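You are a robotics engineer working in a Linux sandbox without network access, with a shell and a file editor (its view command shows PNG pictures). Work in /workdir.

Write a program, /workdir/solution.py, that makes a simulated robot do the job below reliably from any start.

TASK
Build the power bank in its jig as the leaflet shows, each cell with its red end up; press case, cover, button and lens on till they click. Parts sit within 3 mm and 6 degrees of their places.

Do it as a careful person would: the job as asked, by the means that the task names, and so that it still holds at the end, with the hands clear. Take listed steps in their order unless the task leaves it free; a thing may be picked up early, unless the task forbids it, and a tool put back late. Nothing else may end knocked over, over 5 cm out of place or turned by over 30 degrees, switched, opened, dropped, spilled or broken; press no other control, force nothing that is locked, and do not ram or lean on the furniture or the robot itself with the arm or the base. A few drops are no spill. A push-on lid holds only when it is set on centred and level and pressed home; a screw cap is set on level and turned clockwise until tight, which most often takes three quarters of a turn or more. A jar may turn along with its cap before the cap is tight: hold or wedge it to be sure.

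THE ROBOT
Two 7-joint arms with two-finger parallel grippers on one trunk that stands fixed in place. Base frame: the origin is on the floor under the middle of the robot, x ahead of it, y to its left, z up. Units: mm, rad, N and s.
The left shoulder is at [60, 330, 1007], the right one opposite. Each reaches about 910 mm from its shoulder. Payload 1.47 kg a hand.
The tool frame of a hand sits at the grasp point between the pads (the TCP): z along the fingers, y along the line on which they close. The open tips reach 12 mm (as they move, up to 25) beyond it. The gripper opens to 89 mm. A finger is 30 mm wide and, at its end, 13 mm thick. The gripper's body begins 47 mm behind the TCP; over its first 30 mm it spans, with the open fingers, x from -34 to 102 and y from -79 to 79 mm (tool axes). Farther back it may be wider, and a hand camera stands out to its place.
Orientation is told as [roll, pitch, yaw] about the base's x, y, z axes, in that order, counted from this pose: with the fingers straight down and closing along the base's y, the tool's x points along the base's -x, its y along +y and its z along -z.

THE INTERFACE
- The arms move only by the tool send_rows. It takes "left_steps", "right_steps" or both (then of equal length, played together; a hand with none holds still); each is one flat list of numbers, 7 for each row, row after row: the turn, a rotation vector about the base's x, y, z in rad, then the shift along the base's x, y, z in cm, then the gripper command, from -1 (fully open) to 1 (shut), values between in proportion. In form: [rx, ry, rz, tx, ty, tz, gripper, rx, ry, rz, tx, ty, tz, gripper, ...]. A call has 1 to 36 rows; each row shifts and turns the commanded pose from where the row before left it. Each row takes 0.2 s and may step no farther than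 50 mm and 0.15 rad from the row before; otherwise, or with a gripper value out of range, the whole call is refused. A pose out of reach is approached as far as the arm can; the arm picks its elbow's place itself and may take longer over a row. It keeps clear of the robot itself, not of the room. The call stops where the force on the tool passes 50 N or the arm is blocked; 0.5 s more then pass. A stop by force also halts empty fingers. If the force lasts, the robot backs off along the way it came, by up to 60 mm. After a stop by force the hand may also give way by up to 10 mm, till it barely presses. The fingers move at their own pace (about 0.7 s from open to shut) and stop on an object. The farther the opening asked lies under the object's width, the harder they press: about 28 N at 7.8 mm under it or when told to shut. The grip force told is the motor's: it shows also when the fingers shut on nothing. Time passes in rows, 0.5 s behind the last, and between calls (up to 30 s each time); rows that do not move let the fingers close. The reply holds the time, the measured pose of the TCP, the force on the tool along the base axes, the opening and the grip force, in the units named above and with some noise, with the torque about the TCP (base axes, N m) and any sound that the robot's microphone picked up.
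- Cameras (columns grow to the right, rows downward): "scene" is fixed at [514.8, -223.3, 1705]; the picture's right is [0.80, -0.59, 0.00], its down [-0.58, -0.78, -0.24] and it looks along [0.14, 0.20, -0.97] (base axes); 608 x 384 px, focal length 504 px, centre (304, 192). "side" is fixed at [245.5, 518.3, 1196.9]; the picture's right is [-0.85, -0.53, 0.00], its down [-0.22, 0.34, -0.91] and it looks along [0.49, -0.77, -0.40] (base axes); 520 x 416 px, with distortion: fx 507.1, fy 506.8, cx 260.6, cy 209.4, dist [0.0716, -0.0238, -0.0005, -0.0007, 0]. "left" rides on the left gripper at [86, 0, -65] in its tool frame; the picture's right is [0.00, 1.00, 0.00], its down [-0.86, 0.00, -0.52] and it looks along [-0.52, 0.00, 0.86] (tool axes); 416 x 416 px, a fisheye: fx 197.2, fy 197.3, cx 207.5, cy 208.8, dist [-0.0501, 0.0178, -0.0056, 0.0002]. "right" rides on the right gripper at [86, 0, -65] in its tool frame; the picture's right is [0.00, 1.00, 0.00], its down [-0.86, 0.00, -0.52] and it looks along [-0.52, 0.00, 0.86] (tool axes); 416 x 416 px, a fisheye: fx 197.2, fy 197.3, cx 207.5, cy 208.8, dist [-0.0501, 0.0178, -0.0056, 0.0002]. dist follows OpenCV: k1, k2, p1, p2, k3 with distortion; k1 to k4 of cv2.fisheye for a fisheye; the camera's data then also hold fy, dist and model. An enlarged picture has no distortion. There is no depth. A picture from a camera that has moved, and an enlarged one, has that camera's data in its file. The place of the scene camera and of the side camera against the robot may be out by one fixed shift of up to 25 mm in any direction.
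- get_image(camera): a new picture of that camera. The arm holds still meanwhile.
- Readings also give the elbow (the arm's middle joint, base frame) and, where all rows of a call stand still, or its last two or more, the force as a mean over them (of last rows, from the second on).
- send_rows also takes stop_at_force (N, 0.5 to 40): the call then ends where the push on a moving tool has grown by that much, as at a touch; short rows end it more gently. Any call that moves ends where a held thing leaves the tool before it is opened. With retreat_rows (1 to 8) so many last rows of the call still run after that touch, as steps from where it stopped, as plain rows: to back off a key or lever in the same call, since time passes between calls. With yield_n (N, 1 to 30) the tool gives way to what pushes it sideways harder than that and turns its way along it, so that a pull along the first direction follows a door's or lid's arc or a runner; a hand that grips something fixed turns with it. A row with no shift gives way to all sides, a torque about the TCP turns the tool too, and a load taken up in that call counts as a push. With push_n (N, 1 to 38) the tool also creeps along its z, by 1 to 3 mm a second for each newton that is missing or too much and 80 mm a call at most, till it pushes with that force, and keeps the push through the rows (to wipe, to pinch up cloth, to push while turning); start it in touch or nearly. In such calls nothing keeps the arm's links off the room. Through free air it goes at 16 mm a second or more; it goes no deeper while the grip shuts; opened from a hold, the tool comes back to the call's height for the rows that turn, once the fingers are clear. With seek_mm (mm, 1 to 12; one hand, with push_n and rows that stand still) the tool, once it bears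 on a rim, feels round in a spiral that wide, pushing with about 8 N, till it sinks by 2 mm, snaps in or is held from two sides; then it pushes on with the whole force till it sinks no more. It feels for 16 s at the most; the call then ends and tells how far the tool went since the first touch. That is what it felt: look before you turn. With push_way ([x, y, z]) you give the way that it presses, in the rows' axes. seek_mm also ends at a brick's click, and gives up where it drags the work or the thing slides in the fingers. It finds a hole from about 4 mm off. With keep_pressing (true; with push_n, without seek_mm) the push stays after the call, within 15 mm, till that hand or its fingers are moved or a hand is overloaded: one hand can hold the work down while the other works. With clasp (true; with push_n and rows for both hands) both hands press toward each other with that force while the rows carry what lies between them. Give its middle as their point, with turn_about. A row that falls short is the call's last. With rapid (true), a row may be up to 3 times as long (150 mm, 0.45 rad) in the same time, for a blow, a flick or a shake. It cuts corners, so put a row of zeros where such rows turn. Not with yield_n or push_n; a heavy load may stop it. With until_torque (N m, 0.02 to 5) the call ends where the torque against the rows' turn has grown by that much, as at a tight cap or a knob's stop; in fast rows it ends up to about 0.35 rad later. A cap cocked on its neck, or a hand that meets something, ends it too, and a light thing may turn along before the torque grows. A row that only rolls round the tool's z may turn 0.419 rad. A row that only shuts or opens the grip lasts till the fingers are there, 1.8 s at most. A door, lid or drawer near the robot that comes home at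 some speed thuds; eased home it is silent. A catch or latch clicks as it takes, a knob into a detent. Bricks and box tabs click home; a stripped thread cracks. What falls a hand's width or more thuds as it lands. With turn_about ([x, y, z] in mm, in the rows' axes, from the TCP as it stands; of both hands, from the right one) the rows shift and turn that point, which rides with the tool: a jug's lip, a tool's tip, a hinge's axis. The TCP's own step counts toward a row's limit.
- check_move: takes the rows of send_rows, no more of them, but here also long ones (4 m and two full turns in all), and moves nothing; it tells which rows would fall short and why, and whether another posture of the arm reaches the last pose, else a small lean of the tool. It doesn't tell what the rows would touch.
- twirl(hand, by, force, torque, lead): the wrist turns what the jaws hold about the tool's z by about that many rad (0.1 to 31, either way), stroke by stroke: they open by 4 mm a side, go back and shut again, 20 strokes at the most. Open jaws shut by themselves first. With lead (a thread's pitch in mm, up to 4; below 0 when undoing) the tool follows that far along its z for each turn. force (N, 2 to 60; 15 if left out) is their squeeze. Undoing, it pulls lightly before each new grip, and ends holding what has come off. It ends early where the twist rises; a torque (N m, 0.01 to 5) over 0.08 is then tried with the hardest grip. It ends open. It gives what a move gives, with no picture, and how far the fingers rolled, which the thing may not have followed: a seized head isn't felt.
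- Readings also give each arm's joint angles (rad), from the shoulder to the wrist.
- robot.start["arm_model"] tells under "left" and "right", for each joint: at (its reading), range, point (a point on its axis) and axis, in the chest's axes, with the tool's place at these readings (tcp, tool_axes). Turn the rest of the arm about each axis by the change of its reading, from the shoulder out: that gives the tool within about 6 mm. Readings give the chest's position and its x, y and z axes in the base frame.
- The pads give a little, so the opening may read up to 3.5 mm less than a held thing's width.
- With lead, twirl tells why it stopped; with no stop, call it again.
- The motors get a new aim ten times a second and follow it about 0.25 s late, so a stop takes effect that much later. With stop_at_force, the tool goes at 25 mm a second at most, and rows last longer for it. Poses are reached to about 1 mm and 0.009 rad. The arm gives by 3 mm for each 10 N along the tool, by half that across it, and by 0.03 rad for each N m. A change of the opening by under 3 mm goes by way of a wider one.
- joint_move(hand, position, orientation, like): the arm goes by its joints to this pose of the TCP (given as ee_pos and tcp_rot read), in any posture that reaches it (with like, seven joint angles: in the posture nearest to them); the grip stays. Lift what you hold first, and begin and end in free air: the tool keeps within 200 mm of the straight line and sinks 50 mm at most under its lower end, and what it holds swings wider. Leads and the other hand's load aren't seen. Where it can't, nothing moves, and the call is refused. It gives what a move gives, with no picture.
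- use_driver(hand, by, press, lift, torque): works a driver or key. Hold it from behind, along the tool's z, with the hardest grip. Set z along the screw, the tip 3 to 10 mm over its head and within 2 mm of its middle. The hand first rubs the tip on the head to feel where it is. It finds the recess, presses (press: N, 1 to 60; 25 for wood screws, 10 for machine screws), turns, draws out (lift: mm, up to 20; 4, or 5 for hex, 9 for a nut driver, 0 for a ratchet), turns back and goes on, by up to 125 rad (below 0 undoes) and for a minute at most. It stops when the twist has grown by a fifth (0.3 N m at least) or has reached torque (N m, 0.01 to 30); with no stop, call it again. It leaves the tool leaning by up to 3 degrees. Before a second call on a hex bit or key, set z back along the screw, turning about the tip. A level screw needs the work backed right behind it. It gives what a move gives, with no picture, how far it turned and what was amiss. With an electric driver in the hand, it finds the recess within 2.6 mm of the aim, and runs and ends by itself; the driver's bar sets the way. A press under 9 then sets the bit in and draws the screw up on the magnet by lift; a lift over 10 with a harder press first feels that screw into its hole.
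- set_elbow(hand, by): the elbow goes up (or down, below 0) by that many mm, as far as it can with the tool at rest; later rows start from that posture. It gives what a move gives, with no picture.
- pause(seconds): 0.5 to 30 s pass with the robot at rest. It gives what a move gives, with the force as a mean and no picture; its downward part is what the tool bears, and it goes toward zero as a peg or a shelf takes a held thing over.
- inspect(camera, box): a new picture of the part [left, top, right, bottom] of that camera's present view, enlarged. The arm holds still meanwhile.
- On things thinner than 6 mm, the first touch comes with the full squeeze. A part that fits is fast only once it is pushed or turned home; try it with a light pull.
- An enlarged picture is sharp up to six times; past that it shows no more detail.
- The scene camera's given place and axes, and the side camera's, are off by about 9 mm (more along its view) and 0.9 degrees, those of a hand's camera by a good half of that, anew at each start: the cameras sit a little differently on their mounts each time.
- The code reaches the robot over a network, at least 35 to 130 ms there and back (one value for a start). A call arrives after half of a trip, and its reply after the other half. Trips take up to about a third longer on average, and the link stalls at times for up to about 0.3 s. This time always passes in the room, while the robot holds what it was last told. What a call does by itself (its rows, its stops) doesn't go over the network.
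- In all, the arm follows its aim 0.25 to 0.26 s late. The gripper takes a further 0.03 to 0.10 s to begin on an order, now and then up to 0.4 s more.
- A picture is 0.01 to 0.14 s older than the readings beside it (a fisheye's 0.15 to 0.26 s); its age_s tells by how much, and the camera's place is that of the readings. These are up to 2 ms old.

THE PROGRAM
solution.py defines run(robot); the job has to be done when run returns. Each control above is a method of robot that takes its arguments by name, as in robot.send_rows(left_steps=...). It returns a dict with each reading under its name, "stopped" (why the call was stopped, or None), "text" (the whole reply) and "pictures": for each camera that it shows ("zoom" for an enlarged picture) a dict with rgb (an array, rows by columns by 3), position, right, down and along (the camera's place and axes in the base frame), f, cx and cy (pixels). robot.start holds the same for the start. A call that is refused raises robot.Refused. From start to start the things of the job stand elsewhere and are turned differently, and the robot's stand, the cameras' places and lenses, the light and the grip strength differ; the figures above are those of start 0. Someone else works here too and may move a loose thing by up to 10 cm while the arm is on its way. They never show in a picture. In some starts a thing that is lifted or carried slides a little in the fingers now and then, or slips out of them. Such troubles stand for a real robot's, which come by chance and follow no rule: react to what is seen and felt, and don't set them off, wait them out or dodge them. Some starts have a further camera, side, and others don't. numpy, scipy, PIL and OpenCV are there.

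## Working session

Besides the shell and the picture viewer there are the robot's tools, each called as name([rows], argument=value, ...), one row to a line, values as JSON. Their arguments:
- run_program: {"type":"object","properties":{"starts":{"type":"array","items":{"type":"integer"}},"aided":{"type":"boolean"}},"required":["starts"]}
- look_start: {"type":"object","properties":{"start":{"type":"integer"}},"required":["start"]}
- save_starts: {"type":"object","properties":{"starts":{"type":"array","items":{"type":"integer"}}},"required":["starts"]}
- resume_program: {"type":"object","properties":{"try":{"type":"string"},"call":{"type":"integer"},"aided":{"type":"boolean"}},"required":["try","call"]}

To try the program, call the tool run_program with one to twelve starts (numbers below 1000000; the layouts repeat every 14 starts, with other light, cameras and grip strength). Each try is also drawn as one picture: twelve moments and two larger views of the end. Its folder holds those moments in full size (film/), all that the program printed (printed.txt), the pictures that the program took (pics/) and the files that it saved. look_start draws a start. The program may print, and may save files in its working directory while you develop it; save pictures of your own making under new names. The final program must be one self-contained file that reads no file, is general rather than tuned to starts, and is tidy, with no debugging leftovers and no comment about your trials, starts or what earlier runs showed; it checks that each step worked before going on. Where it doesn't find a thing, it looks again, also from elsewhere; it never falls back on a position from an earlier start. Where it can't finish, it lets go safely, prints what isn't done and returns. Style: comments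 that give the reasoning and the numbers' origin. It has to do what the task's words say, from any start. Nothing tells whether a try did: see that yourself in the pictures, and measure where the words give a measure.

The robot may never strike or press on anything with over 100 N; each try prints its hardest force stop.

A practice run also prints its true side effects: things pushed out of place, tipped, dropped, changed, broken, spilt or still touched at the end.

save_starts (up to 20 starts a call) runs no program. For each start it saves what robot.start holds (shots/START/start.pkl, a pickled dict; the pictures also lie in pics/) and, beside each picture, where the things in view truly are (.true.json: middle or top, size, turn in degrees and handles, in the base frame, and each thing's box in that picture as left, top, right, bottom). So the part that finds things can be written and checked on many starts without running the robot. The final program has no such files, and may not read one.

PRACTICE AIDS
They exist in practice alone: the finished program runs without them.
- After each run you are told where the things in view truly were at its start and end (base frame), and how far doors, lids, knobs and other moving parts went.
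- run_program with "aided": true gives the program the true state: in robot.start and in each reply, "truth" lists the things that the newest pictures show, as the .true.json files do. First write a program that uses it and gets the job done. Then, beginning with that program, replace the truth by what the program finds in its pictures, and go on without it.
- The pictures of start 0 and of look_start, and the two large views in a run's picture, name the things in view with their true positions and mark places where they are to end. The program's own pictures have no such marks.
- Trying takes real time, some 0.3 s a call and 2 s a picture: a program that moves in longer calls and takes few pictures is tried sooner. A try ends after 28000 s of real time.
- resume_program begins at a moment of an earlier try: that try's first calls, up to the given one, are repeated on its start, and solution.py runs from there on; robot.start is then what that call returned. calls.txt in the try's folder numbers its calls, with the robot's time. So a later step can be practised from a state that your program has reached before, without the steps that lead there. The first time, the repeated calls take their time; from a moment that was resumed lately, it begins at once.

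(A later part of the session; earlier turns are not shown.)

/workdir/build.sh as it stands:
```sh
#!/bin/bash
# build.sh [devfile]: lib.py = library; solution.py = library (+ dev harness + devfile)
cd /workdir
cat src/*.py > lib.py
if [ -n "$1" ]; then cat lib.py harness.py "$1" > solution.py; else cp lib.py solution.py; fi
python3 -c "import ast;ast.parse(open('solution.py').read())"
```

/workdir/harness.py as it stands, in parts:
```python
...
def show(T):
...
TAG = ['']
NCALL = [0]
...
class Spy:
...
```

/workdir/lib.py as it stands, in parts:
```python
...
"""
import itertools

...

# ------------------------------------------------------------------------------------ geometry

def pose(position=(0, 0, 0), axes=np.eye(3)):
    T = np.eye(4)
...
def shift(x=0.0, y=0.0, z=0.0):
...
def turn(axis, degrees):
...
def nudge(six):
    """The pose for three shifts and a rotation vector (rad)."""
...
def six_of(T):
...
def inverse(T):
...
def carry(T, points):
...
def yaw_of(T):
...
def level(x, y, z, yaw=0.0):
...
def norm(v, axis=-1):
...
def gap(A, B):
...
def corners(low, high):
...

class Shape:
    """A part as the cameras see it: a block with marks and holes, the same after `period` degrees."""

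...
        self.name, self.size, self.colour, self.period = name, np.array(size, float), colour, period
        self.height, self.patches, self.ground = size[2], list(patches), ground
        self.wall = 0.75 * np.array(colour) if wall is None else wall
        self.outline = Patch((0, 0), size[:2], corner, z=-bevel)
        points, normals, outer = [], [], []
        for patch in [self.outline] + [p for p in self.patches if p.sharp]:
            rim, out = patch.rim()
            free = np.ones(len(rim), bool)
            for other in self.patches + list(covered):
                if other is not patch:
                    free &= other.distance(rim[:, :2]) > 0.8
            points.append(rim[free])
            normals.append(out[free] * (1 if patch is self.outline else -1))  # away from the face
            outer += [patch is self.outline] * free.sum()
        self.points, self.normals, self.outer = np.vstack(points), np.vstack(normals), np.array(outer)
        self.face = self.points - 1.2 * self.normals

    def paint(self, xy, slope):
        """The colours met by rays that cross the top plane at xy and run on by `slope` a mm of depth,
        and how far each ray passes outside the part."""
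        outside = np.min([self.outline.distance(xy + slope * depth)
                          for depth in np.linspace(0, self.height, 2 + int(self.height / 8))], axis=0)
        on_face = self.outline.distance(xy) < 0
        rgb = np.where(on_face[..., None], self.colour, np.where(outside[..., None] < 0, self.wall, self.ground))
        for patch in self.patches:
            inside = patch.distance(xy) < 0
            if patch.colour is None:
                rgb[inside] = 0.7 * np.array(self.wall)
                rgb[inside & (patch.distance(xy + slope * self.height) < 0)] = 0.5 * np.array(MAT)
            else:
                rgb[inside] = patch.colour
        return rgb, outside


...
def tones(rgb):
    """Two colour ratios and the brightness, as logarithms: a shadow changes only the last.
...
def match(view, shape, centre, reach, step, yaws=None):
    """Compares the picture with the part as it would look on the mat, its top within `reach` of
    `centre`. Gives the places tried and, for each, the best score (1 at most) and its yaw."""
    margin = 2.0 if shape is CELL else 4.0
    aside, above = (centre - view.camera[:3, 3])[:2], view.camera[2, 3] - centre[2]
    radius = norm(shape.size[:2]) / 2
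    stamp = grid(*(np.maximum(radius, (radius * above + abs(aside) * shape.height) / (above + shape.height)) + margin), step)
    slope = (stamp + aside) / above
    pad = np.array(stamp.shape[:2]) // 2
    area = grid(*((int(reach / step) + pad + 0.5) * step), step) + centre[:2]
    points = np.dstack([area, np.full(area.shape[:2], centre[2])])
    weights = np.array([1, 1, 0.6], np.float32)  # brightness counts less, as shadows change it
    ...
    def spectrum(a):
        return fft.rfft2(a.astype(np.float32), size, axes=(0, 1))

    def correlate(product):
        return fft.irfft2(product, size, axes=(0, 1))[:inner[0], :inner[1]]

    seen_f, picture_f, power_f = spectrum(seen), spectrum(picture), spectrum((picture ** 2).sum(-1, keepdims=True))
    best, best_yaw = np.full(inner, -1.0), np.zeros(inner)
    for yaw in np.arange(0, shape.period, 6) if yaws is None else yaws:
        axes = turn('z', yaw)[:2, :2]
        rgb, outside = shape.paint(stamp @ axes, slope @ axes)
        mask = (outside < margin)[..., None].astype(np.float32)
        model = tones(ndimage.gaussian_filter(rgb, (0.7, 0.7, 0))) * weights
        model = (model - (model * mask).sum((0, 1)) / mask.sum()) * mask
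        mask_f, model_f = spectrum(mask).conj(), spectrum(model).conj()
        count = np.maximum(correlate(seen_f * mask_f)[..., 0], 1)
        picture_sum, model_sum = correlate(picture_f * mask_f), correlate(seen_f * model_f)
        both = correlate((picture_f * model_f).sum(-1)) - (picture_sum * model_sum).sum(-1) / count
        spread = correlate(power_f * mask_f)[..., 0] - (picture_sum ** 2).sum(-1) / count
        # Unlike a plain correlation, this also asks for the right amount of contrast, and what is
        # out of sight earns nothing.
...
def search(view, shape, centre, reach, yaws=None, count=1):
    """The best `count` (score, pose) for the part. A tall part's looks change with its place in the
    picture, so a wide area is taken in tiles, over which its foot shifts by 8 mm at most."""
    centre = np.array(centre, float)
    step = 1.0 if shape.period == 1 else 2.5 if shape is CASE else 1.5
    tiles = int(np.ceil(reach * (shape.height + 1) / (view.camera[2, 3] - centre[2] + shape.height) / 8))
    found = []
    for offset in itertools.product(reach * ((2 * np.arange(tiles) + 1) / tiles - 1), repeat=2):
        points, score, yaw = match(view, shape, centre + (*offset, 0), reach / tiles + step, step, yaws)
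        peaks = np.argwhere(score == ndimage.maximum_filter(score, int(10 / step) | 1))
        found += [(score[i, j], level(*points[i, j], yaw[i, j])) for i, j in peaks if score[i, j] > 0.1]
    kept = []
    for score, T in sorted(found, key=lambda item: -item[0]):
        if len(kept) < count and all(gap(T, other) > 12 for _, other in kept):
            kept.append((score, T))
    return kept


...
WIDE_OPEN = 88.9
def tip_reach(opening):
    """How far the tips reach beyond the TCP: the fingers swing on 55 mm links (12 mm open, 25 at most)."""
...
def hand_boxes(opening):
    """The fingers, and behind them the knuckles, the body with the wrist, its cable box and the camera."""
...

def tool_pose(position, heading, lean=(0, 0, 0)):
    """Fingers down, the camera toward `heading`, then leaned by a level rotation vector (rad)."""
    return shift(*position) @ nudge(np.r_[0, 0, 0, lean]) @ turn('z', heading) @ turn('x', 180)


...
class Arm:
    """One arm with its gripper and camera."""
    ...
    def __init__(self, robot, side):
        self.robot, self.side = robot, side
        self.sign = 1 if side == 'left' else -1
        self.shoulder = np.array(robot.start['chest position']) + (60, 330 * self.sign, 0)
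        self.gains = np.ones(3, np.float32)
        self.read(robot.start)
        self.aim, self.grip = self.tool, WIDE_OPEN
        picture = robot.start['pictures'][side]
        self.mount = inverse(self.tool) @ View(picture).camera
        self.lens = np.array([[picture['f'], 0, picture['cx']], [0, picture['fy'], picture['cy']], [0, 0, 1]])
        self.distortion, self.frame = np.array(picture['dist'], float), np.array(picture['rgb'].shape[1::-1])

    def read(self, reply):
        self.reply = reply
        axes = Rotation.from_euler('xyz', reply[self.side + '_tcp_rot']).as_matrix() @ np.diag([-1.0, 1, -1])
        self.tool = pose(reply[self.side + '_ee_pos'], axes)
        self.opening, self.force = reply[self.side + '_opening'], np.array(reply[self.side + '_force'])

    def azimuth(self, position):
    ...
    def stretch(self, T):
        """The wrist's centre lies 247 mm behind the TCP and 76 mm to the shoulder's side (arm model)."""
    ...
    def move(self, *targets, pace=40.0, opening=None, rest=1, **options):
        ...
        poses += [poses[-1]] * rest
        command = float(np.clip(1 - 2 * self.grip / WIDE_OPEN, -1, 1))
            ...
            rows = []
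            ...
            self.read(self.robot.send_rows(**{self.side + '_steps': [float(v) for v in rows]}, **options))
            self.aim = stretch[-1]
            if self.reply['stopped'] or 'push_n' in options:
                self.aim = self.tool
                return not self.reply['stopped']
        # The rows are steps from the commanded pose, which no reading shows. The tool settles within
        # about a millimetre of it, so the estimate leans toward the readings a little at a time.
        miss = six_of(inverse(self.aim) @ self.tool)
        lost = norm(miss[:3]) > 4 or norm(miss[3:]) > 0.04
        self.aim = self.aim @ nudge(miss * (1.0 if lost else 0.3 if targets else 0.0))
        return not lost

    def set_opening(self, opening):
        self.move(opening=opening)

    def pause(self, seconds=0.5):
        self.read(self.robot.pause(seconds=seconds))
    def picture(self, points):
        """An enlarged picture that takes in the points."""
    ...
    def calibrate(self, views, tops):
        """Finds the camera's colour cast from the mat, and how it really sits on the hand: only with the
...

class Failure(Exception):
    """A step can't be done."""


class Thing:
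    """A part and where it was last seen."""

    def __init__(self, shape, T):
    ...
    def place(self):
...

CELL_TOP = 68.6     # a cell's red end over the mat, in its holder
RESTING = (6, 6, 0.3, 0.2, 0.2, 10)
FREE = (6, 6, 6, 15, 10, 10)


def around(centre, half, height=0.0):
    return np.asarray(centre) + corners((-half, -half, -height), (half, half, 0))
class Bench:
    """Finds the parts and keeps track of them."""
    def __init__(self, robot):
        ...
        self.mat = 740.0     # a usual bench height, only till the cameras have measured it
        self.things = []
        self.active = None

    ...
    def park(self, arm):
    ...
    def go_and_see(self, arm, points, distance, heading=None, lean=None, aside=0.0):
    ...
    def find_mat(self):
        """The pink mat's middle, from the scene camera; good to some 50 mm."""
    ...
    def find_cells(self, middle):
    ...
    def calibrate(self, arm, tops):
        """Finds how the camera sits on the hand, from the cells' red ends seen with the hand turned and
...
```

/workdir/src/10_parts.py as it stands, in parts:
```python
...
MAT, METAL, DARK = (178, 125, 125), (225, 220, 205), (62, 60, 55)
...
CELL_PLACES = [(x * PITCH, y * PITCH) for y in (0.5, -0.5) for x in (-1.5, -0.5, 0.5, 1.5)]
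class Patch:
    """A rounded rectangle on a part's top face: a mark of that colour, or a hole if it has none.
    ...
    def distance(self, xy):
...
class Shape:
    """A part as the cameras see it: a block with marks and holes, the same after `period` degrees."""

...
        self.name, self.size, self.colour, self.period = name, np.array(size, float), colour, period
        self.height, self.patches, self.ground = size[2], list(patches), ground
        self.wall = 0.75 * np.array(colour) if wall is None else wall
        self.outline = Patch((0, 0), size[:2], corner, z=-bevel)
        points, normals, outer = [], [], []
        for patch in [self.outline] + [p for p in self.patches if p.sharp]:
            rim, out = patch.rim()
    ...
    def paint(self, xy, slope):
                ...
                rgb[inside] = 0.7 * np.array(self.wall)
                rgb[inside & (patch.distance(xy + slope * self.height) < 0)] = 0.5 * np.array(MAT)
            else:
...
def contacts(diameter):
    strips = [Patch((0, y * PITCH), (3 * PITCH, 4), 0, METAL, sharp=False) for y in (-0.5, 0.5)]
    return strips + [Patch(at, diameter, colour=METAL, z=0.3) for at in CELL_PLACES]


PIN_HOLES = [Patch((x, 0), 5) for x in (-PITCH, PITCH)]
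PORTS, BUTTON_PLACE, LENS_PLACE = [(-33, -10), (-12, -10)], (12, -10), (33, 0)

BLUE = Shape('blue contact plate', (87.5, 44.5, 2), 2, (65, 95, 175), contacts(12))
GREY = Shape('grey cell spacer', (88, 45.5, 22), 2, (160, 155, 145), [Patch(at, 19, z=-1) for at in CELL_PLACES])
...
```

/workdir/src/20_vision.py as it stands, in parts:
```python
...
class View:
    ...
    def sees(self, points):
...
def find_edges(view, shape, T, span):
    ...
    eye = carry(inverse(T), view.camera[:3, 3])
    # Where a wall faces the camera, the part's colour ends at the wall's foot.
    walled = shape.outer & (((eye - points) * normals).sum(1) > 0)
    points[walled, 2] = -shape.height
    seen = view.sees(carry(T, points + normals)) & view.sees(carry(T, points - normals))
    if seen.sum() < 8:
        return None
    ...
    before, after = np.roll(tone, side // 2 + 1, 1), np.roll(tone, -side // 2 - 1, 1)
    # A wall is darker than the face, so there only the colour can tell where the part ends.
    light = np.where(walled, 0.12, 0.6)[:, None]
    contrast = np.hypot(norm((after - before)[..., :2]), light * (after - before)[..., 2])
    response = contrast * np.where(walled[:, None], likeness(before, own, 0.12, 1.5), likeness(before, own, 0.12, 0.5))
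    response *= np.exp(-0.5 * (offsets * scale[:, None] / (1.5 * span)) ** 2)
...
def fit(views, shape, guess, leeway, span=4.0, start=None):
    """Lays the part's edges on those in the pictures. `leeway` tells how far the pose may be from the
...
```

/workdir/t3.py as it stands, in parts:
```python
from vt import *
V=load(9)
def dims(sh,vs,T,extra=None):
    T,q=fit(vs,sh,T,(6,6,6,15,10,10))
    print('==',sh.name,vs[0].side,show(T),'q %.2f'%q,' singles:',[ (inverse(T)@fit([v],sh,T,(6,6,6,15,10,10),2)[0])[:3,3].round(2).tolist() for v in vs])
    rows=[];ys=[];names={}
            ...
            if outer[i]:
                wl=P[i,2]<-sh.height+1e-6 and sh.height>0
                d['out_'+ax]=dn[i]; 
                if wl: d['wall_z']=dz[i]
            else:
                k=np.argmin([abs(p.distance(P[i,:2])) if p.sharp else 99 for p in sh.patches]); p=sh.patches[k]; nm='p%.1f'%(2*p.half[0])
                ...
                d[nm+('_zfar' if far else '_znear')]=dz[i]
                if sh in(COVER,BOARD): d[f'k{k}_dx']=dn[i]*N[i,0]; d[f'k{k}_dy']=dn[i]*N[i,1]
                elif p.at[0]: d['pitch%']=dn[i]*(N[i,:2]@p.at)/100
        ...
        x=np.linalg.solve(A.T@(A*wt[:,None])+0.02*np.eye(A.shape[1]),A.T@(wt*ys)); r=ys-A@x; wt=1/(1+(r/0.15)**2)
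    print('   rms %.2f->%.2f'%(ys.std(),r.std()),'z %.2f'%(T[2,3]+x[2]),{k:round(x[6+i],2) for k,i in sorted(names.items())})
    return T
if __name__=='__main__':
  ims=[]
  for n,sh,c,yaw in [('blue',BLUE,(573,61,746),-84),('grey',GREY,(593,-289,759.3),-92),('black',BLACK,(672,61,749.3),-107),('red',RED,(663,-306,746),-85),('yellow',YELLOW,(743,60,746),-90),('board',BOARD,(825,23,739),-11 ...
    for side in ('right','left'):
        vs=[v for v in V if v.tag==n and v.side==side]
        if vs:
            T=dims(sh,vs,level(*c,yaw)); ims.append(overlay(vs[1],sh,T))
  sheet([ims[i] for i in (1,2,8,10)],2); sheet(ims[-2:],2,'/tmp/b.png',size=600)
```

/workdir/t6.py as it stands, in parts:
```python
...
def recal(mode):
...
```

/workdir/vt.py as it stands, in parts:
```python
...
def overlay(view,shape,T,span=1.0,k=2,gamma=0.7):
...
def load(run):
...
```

View /tmp/a.png

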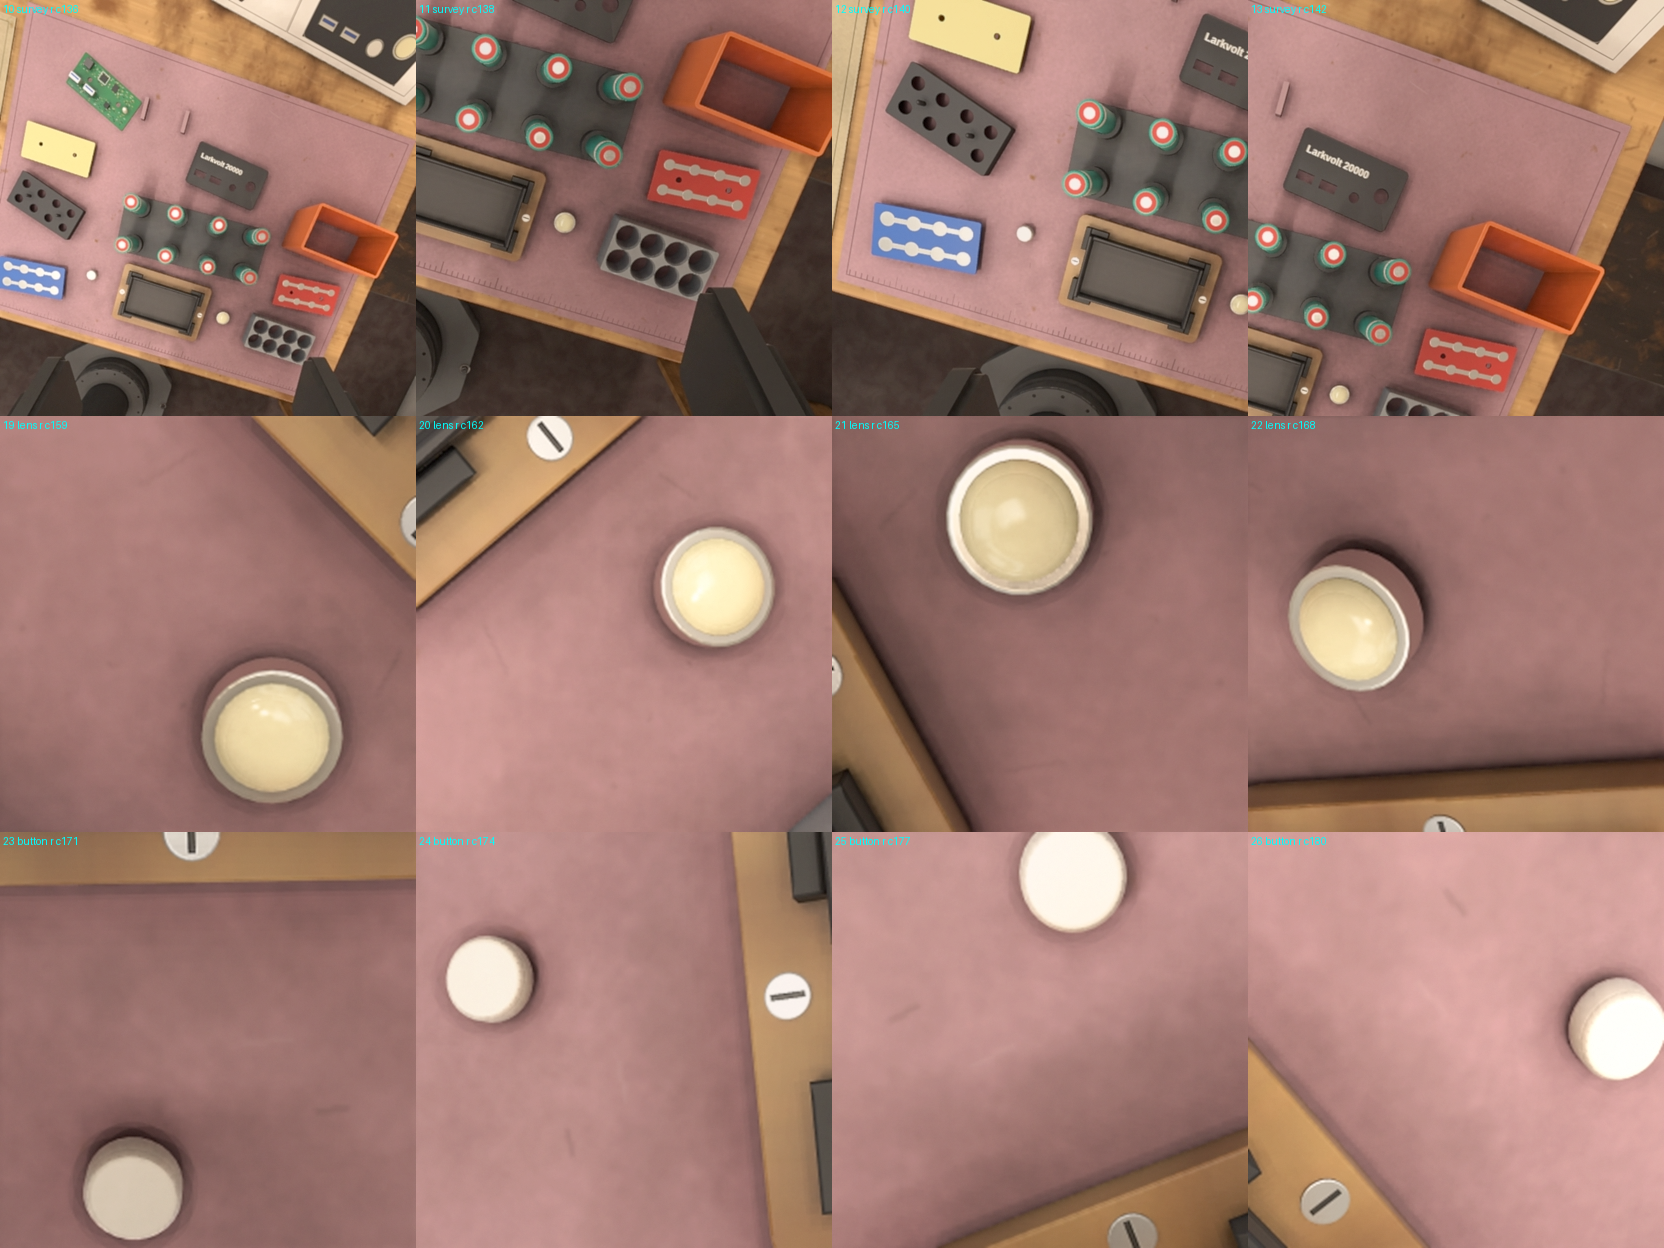

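```bash
cd /workdir; python3 - <<'EOF'
s=open('src/10_parts.py').read()
s=s.replace('''    """A part as the cameras see it: a block with marks and holes, the same after `period` degrees."""

    def __init__(self, name, size, corner, colour, patches=(), period=180, wall=None, ground=MAT, bevel=0.0, covered=()):
''','''    """A part as the cameras see it: a block with marks and holes, the same after `period` degrees.

    Where a wall faces the camera, the part's colour ends `foot` mm under the face; without a foot such
    edges are left out. Edges within the `covered` patches are hidden by something else.
    """

    def __init__(self, name, size, corner, colour, patches=(), period=180, foot=None, wall=None, ground=MAT,
                 bevel=0.0, depth=None, covered=()):
''')
s=s.replace("        self.wall = 0.75","        self.foot, self.depth = foot, self.height if depth is None else depth\n        self.wall = 0.75")
s=s.replace("patch.distance(xy + slope * self.height) < 0)] = 0.5 * np.array(MAT)","patch.distance(xy + slope * self.depth) < 0)] = 0.55 * np.array(MAT)")
a=s.index("BLUE = Shape")
s=s[:a]+'''BLUE = Shape('blue contact plate', (87.5, 44.5, 2), 2.5, (65, 95, 175), contacts(11.8), foot=0.5)
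GREY = Shape('grey cell spacer', (88, 45.4, 22), 2.5, (160, 155, 145), [Patch(at, 19.6, z=-1.5) for at in CELL_PLACES])
BLACK = Shape('black cell spacer', (88.2, 45.4, 11), 2, DARK, [Patch(at, 10.8) for at in CELL_PLACES], depth=3)
RED = Shape('red contact plate', (86, 43, 2), 2.5, (215, 58, 48), contacts(8.8) + PIN_HOLES, foot=0.3)
YELLOW = Shape('insulating plate', (86, 43, 2), 2.5, (222, 192, 100), PIN_HOLES, foot=0.3)
BOARD = Shape('power board', (86, 43, 1.6), 2.5, (50, 115, 60), period=360, foot=0.3, patches=PIN_HOLES + [
    *(Patch(at, (14, 7), 0, (200, 200, 210), sharp=False) for at in PORTS),
    Patch(LENS_PLACE, 6, colour=METAL, sharp=False),
    *(Patch(at, size, 0, DARK, sharp=False)
      for at, size in (((-31, 12), 10), ((-9, 11), 10), ((9, 11), (7, 9)), (BUTTON_PLACE, 6)))])
CASE = Shape('orange case', (96, 53, 74), 4, (225, 95, 35), [Patch((0, 0), (90, 47), 1.5)], wall=(200, 72, 22), bevel=0.3)
COVER = Shape('top cover', (96, 53, 6), 4, DARK, period=360, depth=2, bevel=0.3, patches=[
    *(Patch(at, (14.5, 7.6), 0.5) for at in PORTS), Patch(BUTTON_PLACE, 8.7), Patch(LENS_PLACE, 12.7),
    Patch((-12, 11), (56, 6), 0, (125, 122, 112), sharp=False)])
CELL = Shape('cell', (14.24, 14.24, 0), 7.12, (225, 70, 55), [Patch((0, 0), 7.6, colour=METAL)], period=1, foot=0,
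             ground=(25, 130, 110))
BUTTON = Shape('button', (12, 12, 8), 6, (240, 228, 210), period=1, foot=4)
LENS = Shape('lens', (12.9, 12.9, 0), 6.45, (240, 220, 160), period=1, foot=0, ground=METAL)
JIG = Shape('jig', (123.5, 80.5, 8.2), 6, (185, 135, 80), foot=8.2, patches=[
    Patch((0, 0), (104, 60), 2, DARK, sharp=False), *(Patch((x, 0), 7, colour=METAL) for x in (-55.7, 55.7))])
BRACKETS = [Patch((x, y), (40, 44), 0) for x in (-48, 48) for y in (-30, 30)]
TRAY = Shape('tray', (96, 53, 11.4), 4, (45, 42, 40), foot=11.4, covered=BRACKETS)

'''
s=s.replace("colour=METAL, z=0.3)","colour=METAL, z=0.1)").replace("Patch((x, 0), 5) for","Patch((x, 0), 4.85) for")
open('src/10_parts.py','w').write(s)
v=open('src/20_vision.py').read()
v=v.replace('''    # Where a wall faces the camera, the part's colour ends at the wall's foot.
''','').replace('''    points[walled, 2] = -shape.height
    seen = view.sees(carry(T, points + normals)) & view.sees(carry(T, points - normals))
''','''    points[walled, 2] = -(shape.foot or 0)
    seen = view.sees(carry(T, points + normals)) & view.sees(carry(T, points - normals))
    if shape.foot is None:
        seen &= ~walled
''').replace('''    light = np.where(walled, 0.12, 0.6)[:, None]
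''','''    shaded = (walled & (points[:, 2] < -1))[:, None]
    light = np.where(shaded, 0.12, 0.6)
''').replace("np.where(walled[:, None], likeness","np.where(shaded, likeness").replace("only the colour can tell where the part ends","only the colour can tell where its foot is")
open('src/20_vision.py','w').write(v)
t=open('t3.py').read()
t=t.replace("V=load(9)\n","").replace("wl=P[i,2]<-sh.height+1e-6 and sh.height>0","wl=((eye-P[i])@N[i])>0").replace("round(x[6+i],2)","float(round(x[6+i],2))").replace("if sh in(COVER,BOARD)","if sh in(COVER,BOARD,JIG)").replace("""if wl: d['wall_z']=dz[i]""","""if wl: d['wall_z']=dz[i]
                elif sh.patches: d['bevel_z']=dz[i]""")
t=t[:t.index("if __name__")]+'''if __name__=='__main__':
  import os
  if not os.path.exists('V9.pkl'):
    import t6; pickle.dump(t6.recal('cam'),open('V9.pkl','wb')); sys.exit()
  V=pickle.load(open('V9.pkl','rb')); V10=load(10); ims={}
  for n,sh,c,yaw in [('blue',BLUE,(573,61,746),-84),('grey',GREY,(593,-289,759.3),-92),('black',BLACK,(672,61,749.3),-107),('red',RED,(663,-306,746),-85),('yellow',YELLOW,(743,60,746),-90),('board',BOARD,(825,23,739),-112),('case',CASE,(738,-300,811.3),-94),('cover',COVER,(777,-152,743.3),-95),('jig',JIG,(592,-118,745.3),-90),('jig',TRAY,(592,-118,756.7),-90),('lens',LENS,(597.5,-206,746),0),('button',BUTTON,(601.5,-16,745),0)]:
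    if len(sys.argv)>1 and n not in sys.argv[1:]: continue
    for W in (V,V10):
     for side in ('right','left'):
        vs=[v for v in W if v.tag==n and v.side==side]
        if vs and not (W is V and n in('lens','button')):
            T=dims(sh,vs,level(*c,yaw)); ims[sh.name]=[overlay(v,sh,T) for v in vs]
  pickle.dump(ims,open('/tmp/ims.pkl','wb'))
'''
t=t.replace("T,q=fit(vs,sh,T,(6,6,6,15,10,10))","lw=(6,6,6,15,10,10) if sh.period>1 else (6,6,6,.1,.1,.1); T,q=fit(vs,sh,T,lw,2)").replace("fit([v],sh,T,(6,6,6,15,10,10),2)","fit([v],sh,T,lw,2)")
open('t3.py','w').write(t)
EOF
./build.sh; python3 t3.py >/dev/null; python3 t3.py 2>&1 | tr -d "'" | sed 's/_grow/g/g'
```

```text
== blue contact plate left 572.80 60.60 745.45 | r0.0 p0.0 y-84.11 q 1.00  singles: [[-0.08, 0.13, -0.48], [0.12, 0.06, -0.27], [-0.05, -0.05, -0.1], [-0.09, -0.14, 0.41]]
   rms 0.10->0.08 z 745.47 {bevel_z: 0.27, out_c: -0.12, out_x: -0.16, out_y: -0.12, p11.8_cg: -0.03, p11.8_xg: -0.04, p11.8_yg: -0.04, p11.8_zfar: 0.56, p11.8_znear: -0.37, pitch%: -0.16, wall_z: -0.44}
== grey cell spacer right 593.16 -289.22 759.05 | r-1.2 p-0.3 y-92.11 q 0.85  singles: [[0.07, 0.04, -0.06], [0.24, -0.0, -0.04], [-0.03, -0.05, 0.26], [-0.22, -0.53, 0.6]]
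   rms 0.29->0.28 z 759.14 {bevel_z: -0.24, out_c: -0.08, out_x: -0.08, out_y: -0.13, p19.6_cg: 0.08, p19.6_xg: -0.09, p19.6_yg: -0.07, p19.6_zfar: -0.01, p19.6_znear: 0.34, pitch%: 0.11}
== black cell spacer left 671.86 60.78 748.01 | r-0.2 p-0.0 y-107.56 q 0.96  singles: [[-0.09, 0.02, 0.46], [-0.07, -0.43, 0.67], [0.17, 0.02, -0.13], [-0.1, 0.22, -0.08]]
   rms 0.22->0.19 z 747.97 {bevel_z: -0.22, out_c: 0.04, out_x: 0.22, out_y: -0.03, p10.8_cg: 0.01, p10.8_xg: 0.04, p10.8_yg: -0.02, p10.8_zfar: 0.02, p10.8_znear: 0.16, pitch%: -0.03}
== red contact plate right 662.88 -306.04 745.33 | r-0.0 p-0.1 y-84.89 q 0.98  singles: [[-0.22, 0.01, -0.91], [-0.02, 0.22, -0.73], [0.12, -0.11, -0.44], [0.05, 0.47, -0.39]]
   rms 0.16->0.11 z 745.63 {bevel_z: -0.23, out_c: -0.15, out_x: -0.17, out_y: -0.08, p4.8_cg: 0.0, p4.8_zfar: 0.0, p4.8_znear: 0.22, p8.8_cg: -0.01, p8.8_xg: -0.0, p8.8_yg: -0.02, p8.8_zfar: 0.28, p8.8_znear: -0.42, pitch%: -0.39, wall_z: 0.43}
== insulating plate left 743.13 60.01 745.81 | r0.1 p0.2 y-90.37 q 1.00  singles: [[-0.17, -0.11, -0.55], [-0.21, 0.08, -0.38], [0.19, 0.03, -0.07], [0.1, 0.19, -0.1]]
   rms 0.20->0.18 z 746.04 {bevel_z: -0.43, out_c: 0.0, out_x: -0.11, out_y: 0.08, p4.8_cg: -0.06, p4.8_zfar: -0.1, p4.8_znear: 0.36, pitch%: -0.32, wall_z: 0.4}
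== power board left 824.95 23.43 738.44 | r0.6 p-0.0 y-112.53 q 0.94  singles: [[0.02, 0.27, -0.15], [-0.04, 0.01, -0.4], [0.31, 0.05, -0.43], [-0.15, 0.52, -0.95]]
   rms 0.22->0.19 z 738.43 {bevel_z: 0.25, k0_dx: 0.12, k0_dy: 0.3, k1_dx: 0.0, k1_dy: 0.17, out_c: -0.17, out_x: -0.14, out_y: -0.05, p4.8_cg: 0.02, p4.8_zfar: -1.13, p4.8_znear: 0.45, wall_z: 0.43}
== orange case right 738.60 -300.43 810.64 | r-0.3 p0.2 y-93.95 q 0.87  singles: [[0.22, 0.12, -0.39], [-0.05, 0.13, -0.36], [-0.29, -0.25, -0.74], [-0.66, 0.56, -0.55]]
   rms 0.23->0.16 z 810.73 {bevel_z: 0.14, out_c: -0.27, out_x: -0.17, out_y: -0.1, p90.0_cg: -0.25, p90.0_xg: -0.29, p90.0_yg: -0.22, p90.0_zfar: 0.32, p90.0_znear: -0.37}
== top cover right 777.11 -152.00 743.00 | r-0.0 p-0.2 y-95.40 q 0.91  singles: [[-0.0, -0.08, -0.04], [-0.69, 0.33, -1.94], [0.28, 0.03, -0.08], [-0.06, 0.04, 0.17]]
   rms 0.25->0.21 z 743.25 {bevel_z: -0.14, k0_dx: 0.0, k0_dy: -0.25, k1_dx: -0.09, k1_dy: -0.28, k2_dx: -0.14, k2_dy: 0.13, k3_dx: -0.2, k3_dy: 0.04, out_c: -0.32, out_x: -0.06, out_y: -0.15, p12.7_cg: -0.03, p12.7_xg: -0.06, p12.7_yg: 0.02, p12.7_zfar: 0.12, p12.7_znear: 0.08, p14.5_cg: -0.2, p14.5_xg: -0.02, p14.5_yg: -0.0, p14.5_zfar: 0.02, p14.5_znear: -0.05, p8.7_cg: -0.02, p8.7_xg: 0.01, p8.7_yg: -0.01, p8.7_zfar: 0.11, p8.7_znear: 0.09}
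== jig right 591.90 -118.00 744.59 | r0.3 p-0.2 y-90.33 q 0.86  singles: [[0.04, 0.01, -0.43], [-0.12, 0.15, -0.02], [0.09, -0.01, -0.14], [-0.07, 0.64, -0.39]]
   rms 0.24->0.22 z 744.67 {bevel_z: 0.21, k1_dx: -0.24, k1_dy: 0.09, k2_dx: 0.18, k2_dy: 0.06, out_c: -0.21, out_x: -0.17, out_y: -0.1, p7.0_cg: -0.27, p7.0_zfar: 0.75, p7.0_znear: 0.11, wall_z: -0.98}
== jig left 591.92 -118.17 744.58 | r0.4 p-0.2 y-90.28 q 0.97  singles: [[0.05, 0.01, 0.08], [-0.05, 0.05, 0.15], [0.05, 0.14, -0.17], [-0.0, -0.21, 0.13]]
   rms 0.18->0.15 z 744.50 {bevel_z: 0.23, k1_dx: -0.3, k1_dy: 0.14, k2_dx: 0.25, k2_dy: 0.0, out_c: -0.07, out_x: -0.03, out_y: -0.04, p7.0_cg: -0.25, p7.0_zfar: 0.61, p7.0_znear: -0.24, wall_z: -0.68}
== jig right 591.79 -118.28 745.11 | r-0.0 p-0.1 y-90.11 q 0.98  singles: [[-0.1, 0.05, -0.07], [0.32, -0.21, -0.22], [-0.03, 0.1, -0.25], [0.02, -0.11, 0.27]]
   rms 0.21->0.18 z 745.24 {bevel_z: -0.34, k1_dx: -0.37, k1_dy: 0.08, k2_dx: 0.22, k2_dy: 0.01, out_c: 0.02, out_x: 0.09, out_y: 0.03, p7.0_cg: -0.25, p7.0_zfar: 0.47, p7.0_znear: -0.24, wall_z: 0.24}
== tray right 592.28 -118.40 755.83 | r0.3 p0.4 y-90.11 q 0.92  singles: [[0.25, -0.74, -1.14], [-0.46, 0.08, -0.41], [0.6, 0.73, 0.18], [0.18, -0.27, 0.98]]
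   rms 0.26->0.23 z 755.56 {out_x: 0.13, out_y: -0.09, wall_z: 1.62}
== tray left 592.43 -118.34 755.83 | r-0.7 p-0.5 y-90.44 q 0.96  singles: [[0.14, -0.53, 1.99], [-0.08, -0.59, 1.4], [-0.17, 0.55, 1.46], [0.63, 0.02, -0.46]]
   rms 0.21->0.18 z 756.50 {out_x: -0.0, out_y: -0.06, wall_z: -1.49}
== tray right 591.85 -118.43 756.94 | r-0.3 p0.1 y-90.08 q 0.94  singles: [[-0.08, -0.06, 0.5], [-1.16, -0.46, -0.51], [-0.22, 0.09, -0.13], [0.14, 0.0, 0.19]]
   rms 0.20->0.17 z 756.10 {out_x: 0.23, out_y: 0.15, wall_z: 1.72}
== lens right 598.16 -205.77 745.08 | r-0.0 p-0.0 y-0.00 q 0.38  singles: [[-6.32, 5.0, 21.1], [-10.23, 4.46, 39.97], [3.2, -6.55, 37.41], [-24.25, -15.77, 36.61]]
   rms 0.38->0.25 z 745.82 {out_c: 0.63, out_x: 0.64, out_y: 0.58, wall_z: -0.26}
== button right 600.81 -16.34 745.68 | r0.0 p0.0 y-0.00 q 0.57  singles: [[-0.86, -5.17, 11.16], [-1.54, -4.23, 10.96], [0.3, 1.4, 8.03], [-5.45, -0.55, 7.2]]
   rms 0.30->0.16 z 744.93 {out_c: 0.27, out_x: 0.41, out_y: 0.21, wall_z: -0.61}
```

```bash
cd /workdir; python3 - <<'EOF'
s=open('src/10_parts.py').read()
a=s.index("class Shape:"); b=s.index("        points, normals, outer = [], [], []")
s=s[:a]+'''class Shape:
    """A part as the cameras see it: a block with marks and holes, the same after `period` degrees.

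    face: the size of the coloured face, where a rim in the walls' colour lies round it.
    foot: how far under the face the colour ends where a wall faces the camera; None leaves such edges out.
    depth: of its holes. rise: how far pins or ports stand over the face. covered: where edges are hidden.
    """

    def __init__(self, name, size, corner, colour, patches=(), period=180, face=None, foot=None, wall=None,
                 depth=None, rise=0.0, covered=()):
        self.name, self.size, self.colour, self.period = name, np.array(size, float), colour, period
        self.height, self.patches, self.foot, self.rise = size[2], list(patches), foot, rise
        self.depth = self.height if depth is None else depth
        self.wall = 0.75 * np.array(colour) if wall is None else wall
        self.body = Patch((0, 0), size[:2], corner)
        self.outline = self.body if face is None else Patch((0, 0), face)
'''+s[b:]
s=s.replace("np.min([self.outline.distance(xy + slope * depth)","np.min([self.body.distance(xy + slope * depth)").replace("self.wall, self.ground))","self.wall, MAT))")
s=s.replace("colour=METAL, z=0.1)","colour=METAL, z=0.2)")
a=s.index("BLUE = Shape")
s=s[:a]+'''BLUE = Shape('blue contact plate', (87.3, 44.3, 1.6), 2.5, (65, 95, 175), contacts(11.8), foot=0.5)
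GREY = Shape('grey cell spacer', (87.9, 45.3, 22), 2.5, (160, 155, 145), [Patch(at, 19.6, z=-1.4) for at in CELL_PLACES])
BLACK = Shape('black cell spacer', (88.4, 45.4, 11), 2, DARK, [Patch(at, 10.8) for at in CELL_PLACES], depth=3, rise=9)
RED = Shape('red contact plate', (85.8, 42.9, 1.6), 2.5, (215, 58, 48), contacts(8.8) + PIN_HOLES, foot=0.2)
YELLOW = Shape('insulating plate', (85.8, 43, 1.6), 2.5, (222, 192, 100), PIN_HOLES, foot=0.2)
BOARD = Shape('power board', (85.8, 43, 1.6), 2.5, (50, 115, 60), period=360, foot=0.2, rise=7.5, patches=PIN_HOLES + [
    *(Patch(at, (14, 7), 0, (200, 200, 210), sharp=False) for at in PORTS),
    Patch(LENS_PLACE, 6, colour=METAL, sharp=False),
    *(Patch(at, size, 0, DARK, sharp=False)
      for at, size in (((-31, 12), 10), ((-9, 11), 10), ((9, 11), (7, 9)), (BUTTON_PLACE, 6)))])
CASE = Shape('orange case', (95.7, 52.8, 74), 4.5, (225, 95, 35), [Patch((0, 0), (89.5, 46.5), 1.5)], wall=(200, 72, 22))
COVER = Shape('top cover', (95.9, 52.7, 6), 4.5, DARK, period=360, depth=2, patches=[
    *(Patch((x, y - 0.3), (14.5, 7.6), 0.5) for x, y in PORTS), Patch(BUTTON_PLACE, 8.7), Patch(LENS_PLACE, 12.7),
    Patch((-12, 11), (56, 6), 0, (125, 122, 112), sharp=False)])
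CELL = Shape('cell', (18.3, 18.3, 0), None, (225, 70, 55), [Patch((0, 0), 7.6, colour=METAL)], period=1,
             face=14.24, foot=0, wall=(25, 130, 110))
BUTTON = Shape('button', (12.5, 12.5, 5), None, (240, 228, 210), period=1, foot=4.6)
LENS = Shape('lens', (17, 17, 0), None, (240, 220, 160), period=1, face=14.1, foot=0, wall=(200, 190, 180))
JIG = Shape('jig', (123.5, 80.5, 8), 6, (185, 135, 80), foot=8.5, patches=[
    Patch((0, 0), (104, 60), 2, DARK, sharp=False), *(Patch((x, 0), 6.5, colour=METAL, z=0.2) for x in (-56, 56))])

# How high each top lies over the mat at the start. Plates lie on 7 mm ribs, on the mat, or askew on both.
LIES = {JIG: 8.0, BLUE: 7.0, GREY: 22.0, CELL: 69.0, BLACK: 11.0, RED: 7.0, YELLOW: 7.0, BOARD: 5.0, CASE: 73.8,
        COVER: 6.0, BUTTON: 8.0, LENS: 8.6}
PLATES = (BLUE, RED, YELLOW, BOARD)

'''
s=s.replace(", rise=0.0, covered=()):",", rise=0.0):").replace(" covered: where edges are hidden.","").replace("self.patches + list(covered)","self.patches")
open('src/10_parts.py','w').write(s)
v=open('src/20_vision.py').read()
v=v.replace("margin = 2.0 if shape is CELL else 4.0","margin = 0.0 if shape is CELL else 4.0  # a cell's end is seldom seen against the mat")
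v=v.replace("""    step = 1.0 if shape.period == 1 else 2.5 if shape is CASE else 1.5
    tiles = int(np.ceil(reach * (shape.height + 1) / (view.camera[2, 3] - centre[2] + shape.height) / 8))
""","""    step = 1.0 if shape.period == 1 else 3.0 if shape is CASE else 2.0
    tiles = int(np.ceil(reach * (shape.height + 1) / (view.camera[2, 3] - centre[2] + shape.height) / 10))
""").replace("shifts by 8 mm","shifts by 10 mm").replace("np.arange(0, shape.period, 6)","np.arange(0, shape.period, 7.5)").replace("model = tones(ndimage.gaussian_filter(rgb, (0.7, 0.7, 0))) * weights","model = tones(cv2.GaussianBlur(rgb.astype(np.float32), (0, 0), 0.6)) * weights").replace("int(shape.height / 8)","int(shape.height / 12)")
open('src/20_vision.py','w').write(v)
g=open('src/25_gripper.py').read()
g=g.replace("- 29.9","- 30.1")
g=g.replace('''def tool_pose(''','''@functools.lru_cache
def hand_points(opening):
    """Points 5 mm apart on the edges of the hand's boxes, for finding what it would touch."""
    points = []
    for low, high in hand_boxes(opening):
        for a, b in itertools.combinations(corners(low, high), 2):
            if np.count_nonzero(a - b) == 1:
                points.append(np.linspace(a, b, int(norm(a - b) / 5) + 2))
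    return np.vstack(points)


def tool_pose(''')
g+='''
class Grip:
    """A way to hold a part: the tool's pose in the part's frame, and the openings that go with it.

    The pads close on `width` at the place `at`, with the camera toward `heading`. The tool is pitched
    about the line on which they close, and the tips' lowest corner goes `depth` under the top face.
    """

    def __init__(self, at, heading, pitch, width, depth, squeeze, room=5.0, cost=0.0):
        self.width, self.depth, self.pitch = width, depth, pitch
        self.open, self.shut = min(WIDE_OPEN, width + 2 * room), max(0.0, width - squeeze)
        self.cost = cost + abs(pitch)
        # A pitched pad dips in with one corner only; the middle of what dips in belongs on `at`.
        slant = np.tan(np.radians(max(abs(pitch), 0.1)))
        side = 1 if pitch >= 0 else -1
        middle = (min(depth / slant, 32 * np.cos(np.radians(pitch))) - depth * slant) / 2
        self.pose = (level(*at, -depth, heading) @ shift(x=-side * middle) @ turn('y', -pitch) @ turn('x', 180)
                     @ shift(16 * side, 0, -tip_reach(width)))

'''
open('src/25_gripper.py','w').write(g)
h=open('src/00_head.py').read()
h=h.replace("import itertools","import functools\nimport itertools").replace("\n\n# ------------------------------------------------------------------------------------ geometry",'''

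class Failure(Exception):
    """A step can't be done."""


# ------------------------------------------------------------------------------------ geometry''')
open('src/00_head.py','w').write(h)

t=open('src/30_arm.py').read()
a=t.index("            self.aim = stretch[-1]"); b=t.index("    def set_opening")
t=t[:a]+'''            self.aim = stretch[-1]
            if self.reply['stopped'] or 'push_n' in options:
                self.aim, self.doubt = self.tool, 0.5
                return not self.reply['stopped']
        # Rows are steps from the commanded pose, which no reading shows. The tool settles some 0.5 mm
        # from it, differently each time, so the estimate is a running mean of the readings.
        miss = six_of(inverse(self.aim) @ self.tool)
        if norm(miss[:3]) > 4 or norm(miss[3:]) > 0.04:
            self.aim, self.doubt = self.tool, 0.5
            return False
        if targets and norm(self.force) < 3:
            self.aim, self.doubt = self.aim @ nudge(miss * self.doubt), max(0.15, self.doubt / (1 + self.doubt))
        return True

'''+t[b:]
t=t.replace("self.aim, self.grip = self.tool, WIDE_OPEN","self.aim, self.doubt, self.grip = self.tool, 0.5, WIDE_OPEN")
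t=t.replace("        self.opening, self.force =","        self.squeeze = reply[self.side + '_finger_force']\n        self.opening, self.force =")
open('src/30_arm.py','w').write(t)

s=open('src/40_bench.py').read()
a=s.index("class Failure"); b=s.index("class Thing")
s=s[:a]+s[b:]
s=s.replace('''

CELL_TOP = 68.6     # a cell's red end over the mat, in its holder
RESTING = (6, 6, 0.3, 0.2, 0.2, 10)
FREE = (6, 6, 6, 15, 10, 10)
''','''
    def points(self, margin=0.0):
        half = self.shape.size[:2] / 2 + margin
        return carry(self.pose, corners((*-half, -min(self.shape.height, 12)), (*half, self.shape.rise)))

    def distance(self, points):
        """How far the points are from it. The hand comes from above, so it reaches down to the mat."""
        local = carry(inverse(self.pose), points)
        return np.maximum(self.shape.body.distance(local[:, :2]), local[:, 2] - self.shape.rise)


def leeway(shape):
    """How a part may lie on the bench, for `fit`: only the plates may be askew, or at another height."""
    if shape in PLATES:
        return 6, 6, 5, 15, 8, 10
    return 6, 6, 2.5 if shape is CELL else 0.3, 0.2, 0.2, 10 if shape.period > 1 else 0.1
''').replace("CELL_TOP","LIES[CELL]")
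s=s.replace("        self.things = []\n","        self.middle = None   # of the mat\n        self.things = []     # what lies on the mat, or is in the way there\n")
s=s.rstrip('\n')+'''

    def all(self, shape):
        return [thing for thing in self.things if thing.shape is shape]

    def scan(self, view, shapes, centre, reach):
        """Looks for each of the shapes in one picture and adds what it finds to the things. Parts are
        alike in size, so the best matches get their places first. Gives the shapes not found."""
        found = [(score, T, shape) for shape in dict.fromkeys(shapes)
                 for score, T in search(view, shape, np.r_[centre[:2], self.mat + LIES[shape]], reach,
                                        count=12 if shape is CELL else 6)]
        missing = list(shapes)
        for score, T, shape in sorted(found, key=lambda item: -item[0]):
            if shape in missing and score > 0.42 and not self.taken(T):
                exact, quality = fit([view], shape, T, leeway(shape), span=4 if shape.period > 1 else 2)
                if score + quality > 1.0:
                    self.things.append(Thing(shape, exact if quality > 0.5 else T))
                    missing.remove(shape)
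        return missing

    def taken(self, T):
        """Whether a known part lies at that place."""
        return any(thing.shape in LIES and thing.shape.body.distance(carry(inverse(thing.pose), T[:3, 3])[:2]) < 4
                   for thing in self.things)

    def survey(self, shapes, near=None):
        """Finds the shapes: first round `near`, then over the whole mat, then quarter by quarter."""
        areas = [] if near is None else [(near, 130, 280, None)]
        areas += [(self.middle, 230, 390, 0)]
        areas += [(self.middle + (x, y, 0), 130, 280, twist) for twist in (0, 100)
                  for x, y in ((-75, -120), (75, -120), (75, 120), (-75, 120))]
        for centre, reach, distance, twist in areas:
            centre = np.r_[centre[:2], self.mat]
            arm = self.nearer(centre) if reach < 200 else self.right
            heading = None if twist is None else arm.azimuth(centre) + twist
            shapes = self.scan(self.go_and_see(arm, around(centre, reach), distance, heading), shapes, centre, reach)
            if not shapes:
                return
        raise Failure('not found: ' + ', '.join(shape.name for shape in shapes))

    def nearer(self, place):
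        return min(self.arms, key=lambda arm: norm(place - arm.shoulder))

    def first_look(self):
        self.middle = self.find_mat()
        self.park(self.left)
        tops = self.calibrate(self.left, self.calibrate(self.right, self.find_cells(self.middle)))
        self.mat = np.median(tops[:, 2]) - LIES[CELL]
        self.things = [Thing(CELL, shift(*top)) for top in tops]
        self.survey([shape for shape in LIES if shape is not CELL] + [CELL] * (8 - len(tops)))
        self.things += [Thing(COLLAR, shift(*cell.place[:2], self.mat + 16)) for cell in self.all(CELL)]

    # -- close looks

    def measure(self, thing, views, reach=0.0):
        """Takes the thing's pose from the pictures, if they show it about where it was."""
        shape, guess = thing.shape, thing.pose
        if reach:
            yaws = yaw_of(guess) + np.arange(-15, 16, 7.5) if shape.period > 1 else (0,)
            matches = search(views[-1], shape, np.r_[guess[:2, 3], self.mat + LIES[shape]], reach, yaws)
            if not matches or matches[0][0] < 0.35:
                return False
            guess = matches[0][1]
        rest = level(*guess[:2, 3], self.mat + LIES[shape], yaw_of(guess))
        exact, quality = fit(views, shape, rest, leeway(shape), span=4 if shape.period > 1 else 2, start=guess)
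        if quality > 0.5:
            thing.pose = exact
        return quality > 0.5

    def locate(self, thing, arm=None):
        """Measures a loose part from above; if it has gone, finds it again. Gives the picture."""
        for attempt in range(4):
            eye = arm or self.nearer(thing.place)
            heading = None if attempt % 2 == 0 else eye.azimuth(thing.place) + 70 * np.sign(eye.azimuth(thing.place) - eye.heading())
            view = self.go_and_see(eye, thing.points(14), 170, heading)
            if self.measure(thing, [view], reach=12):
                return view
            self.refind(thing)
        raise Failure(f'the {thing.shape.name} could not be measured')

    def refind(self, thing):
        self.things.remove(thing)
        self.survey([thing.shape], thing.place)
        thing.pose = self.things.pop().pose
        self.things.append(thing)

    def clearance(self, T, opening, but=()):
        """How near the hand at that pose comes to the things."""
        points = carry(T, hand_points(round(opening)))
        points = points[points[:, 2] < self.mat + 115]
        return min((thing.distance(points).min() for thing in self.things if thing not in but and len(points)), default=50.0)

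'''
open('src/40_bench.py','w').write(s)
s=open('src/10_parts.py').read()
s=s.replace("\n# How high each top","COLLAR = Shape('cell holder', (38, 38, 16), 10, DARK)\n\n# How high each top")
open('src/10_parts.py','w').write(s)
EOF
cat >> harness.py <<'EOF'
import base64, zlib
SHAPES = {k: v for k, v in globals().items() if isinstance(v, Shape)}
class _P(pickle.Pickler):
    def persistent_id(s, o):
        if isinstance(o, Shape): return [k for k, v in SHAPES.items() if v is o][0]
        if isinstance(o, Spy): return 'ROBOT'
        if isinstance(o, type) and o.__name__ in globals() and globals()[o.__name__] is o and o.__module__ == Arm.__module__: return 'C:' + o.__name__
def save(b, name):
    for a in b.arms: a.reply = {k: v for k, v in a.reply.items() if k not in ('pictures', 'arm_model', 'truth')}
    with open('state_%s.pkl' % name, 'wb') as f: _P(f).dump(b)
    print('### state', name, 'after call', NCALL[0], 't', max(a.reply['time'] for a in b.arms))
def restore(robot, blob):
    import io
    spy = Spy(robot)
    class U(pickle.Unpickler):
        def persistent_load(s, k): return spy if k == 'ROBOT' else globals()[k[2:]] if k.startswith('C:') else SHAPES[k]
    return U(io.BytesIO(base64.b64decode(blob))).load()
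_fit = fit
def fit(views, shape, guess, leeway, **kw):
    T, q = _fit(views, shape, guess, leeway, **kw)
    if not (shape is CELL and tuple(leeway[:3]) == (3, 3, 2)):
        with open('fits.pkl', 'ab') as f: pickle.dump(dict(views=[v.id for v in views], shape=[k for k, v in SHAPES.items() if v is shape][0], guess=guess, leeway=leeway, kw=kw, T=T, q=q), f)
    return T, q
EOF
cat > build.sh <<'EOF'
#!/bin/bash
# build.sh [devfile [statefile]]: lib.py = library; solution.py = library (+ dev harness + devfile (+ STATE blob))
cd /workdir
cat src/*.py > lib.py
if [ -n "$1" ]; then cat lib.py harness.py "$1" > solution.py; else cp lib.py solution.py; fi
if [ -n "$2" ]; then echo "STATE = '$(base64 -w0 $2)'" >> solution.py; fi
python3 -c "import ast;ast.parse(open('solution.py').read())"
EOF
cat > d1.py <<'EOF'

def run(robot):
    b = Bench(Spy(robot)); t = time.time()
    b.first_look(); print('mat', b.mat, 'real', time.time() - t)
    save(b, 'look')
    for th in list(b.things):
        if th.shape in (CELL, COLLAR): continue
        TAG[0] = th.shape.name; T0 = th.pose
        b.locate(th); print('%-20s' % th.shape.name, show(th.pose), 'survey off %.1f' % gap(T0, th.pose))
    print('real', time.time() - t)
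    save(b, 'located')
EOF
./build.sh d1.py; python3 - <<'EOF'
import sys; sys.path.insert(0,'/workdir')
from lib import *
for p in (0,20,-20):
    g=Grip((0,0),0,p,44,5,3); P=carry(g.pose,hand_points(44)); low=P[P[:,2]<0]; print(p,g.pose[:3,2].round(2),g.pose[:3,0].round(2),low.min(0).round(1),low.max(0).round(1))
EOF
```

```text
0 [ 0. -0. -1.] [1. 0. 0.] [-16.  -28.3  -5. ] [16.  28.3 -1. ]
20 [ 0.34 -0.   -0.94] [0.94 0.   0.34] [ -7.3 -28.3  -5. ] [ 6.9 28.3 -0.3]
-20 [-0.34 -0.   -0.94] [ 0.94  0.   -0.34] [ -6.9 -28.3  -5. ] [ 7.3 28.3 -0.3]
```

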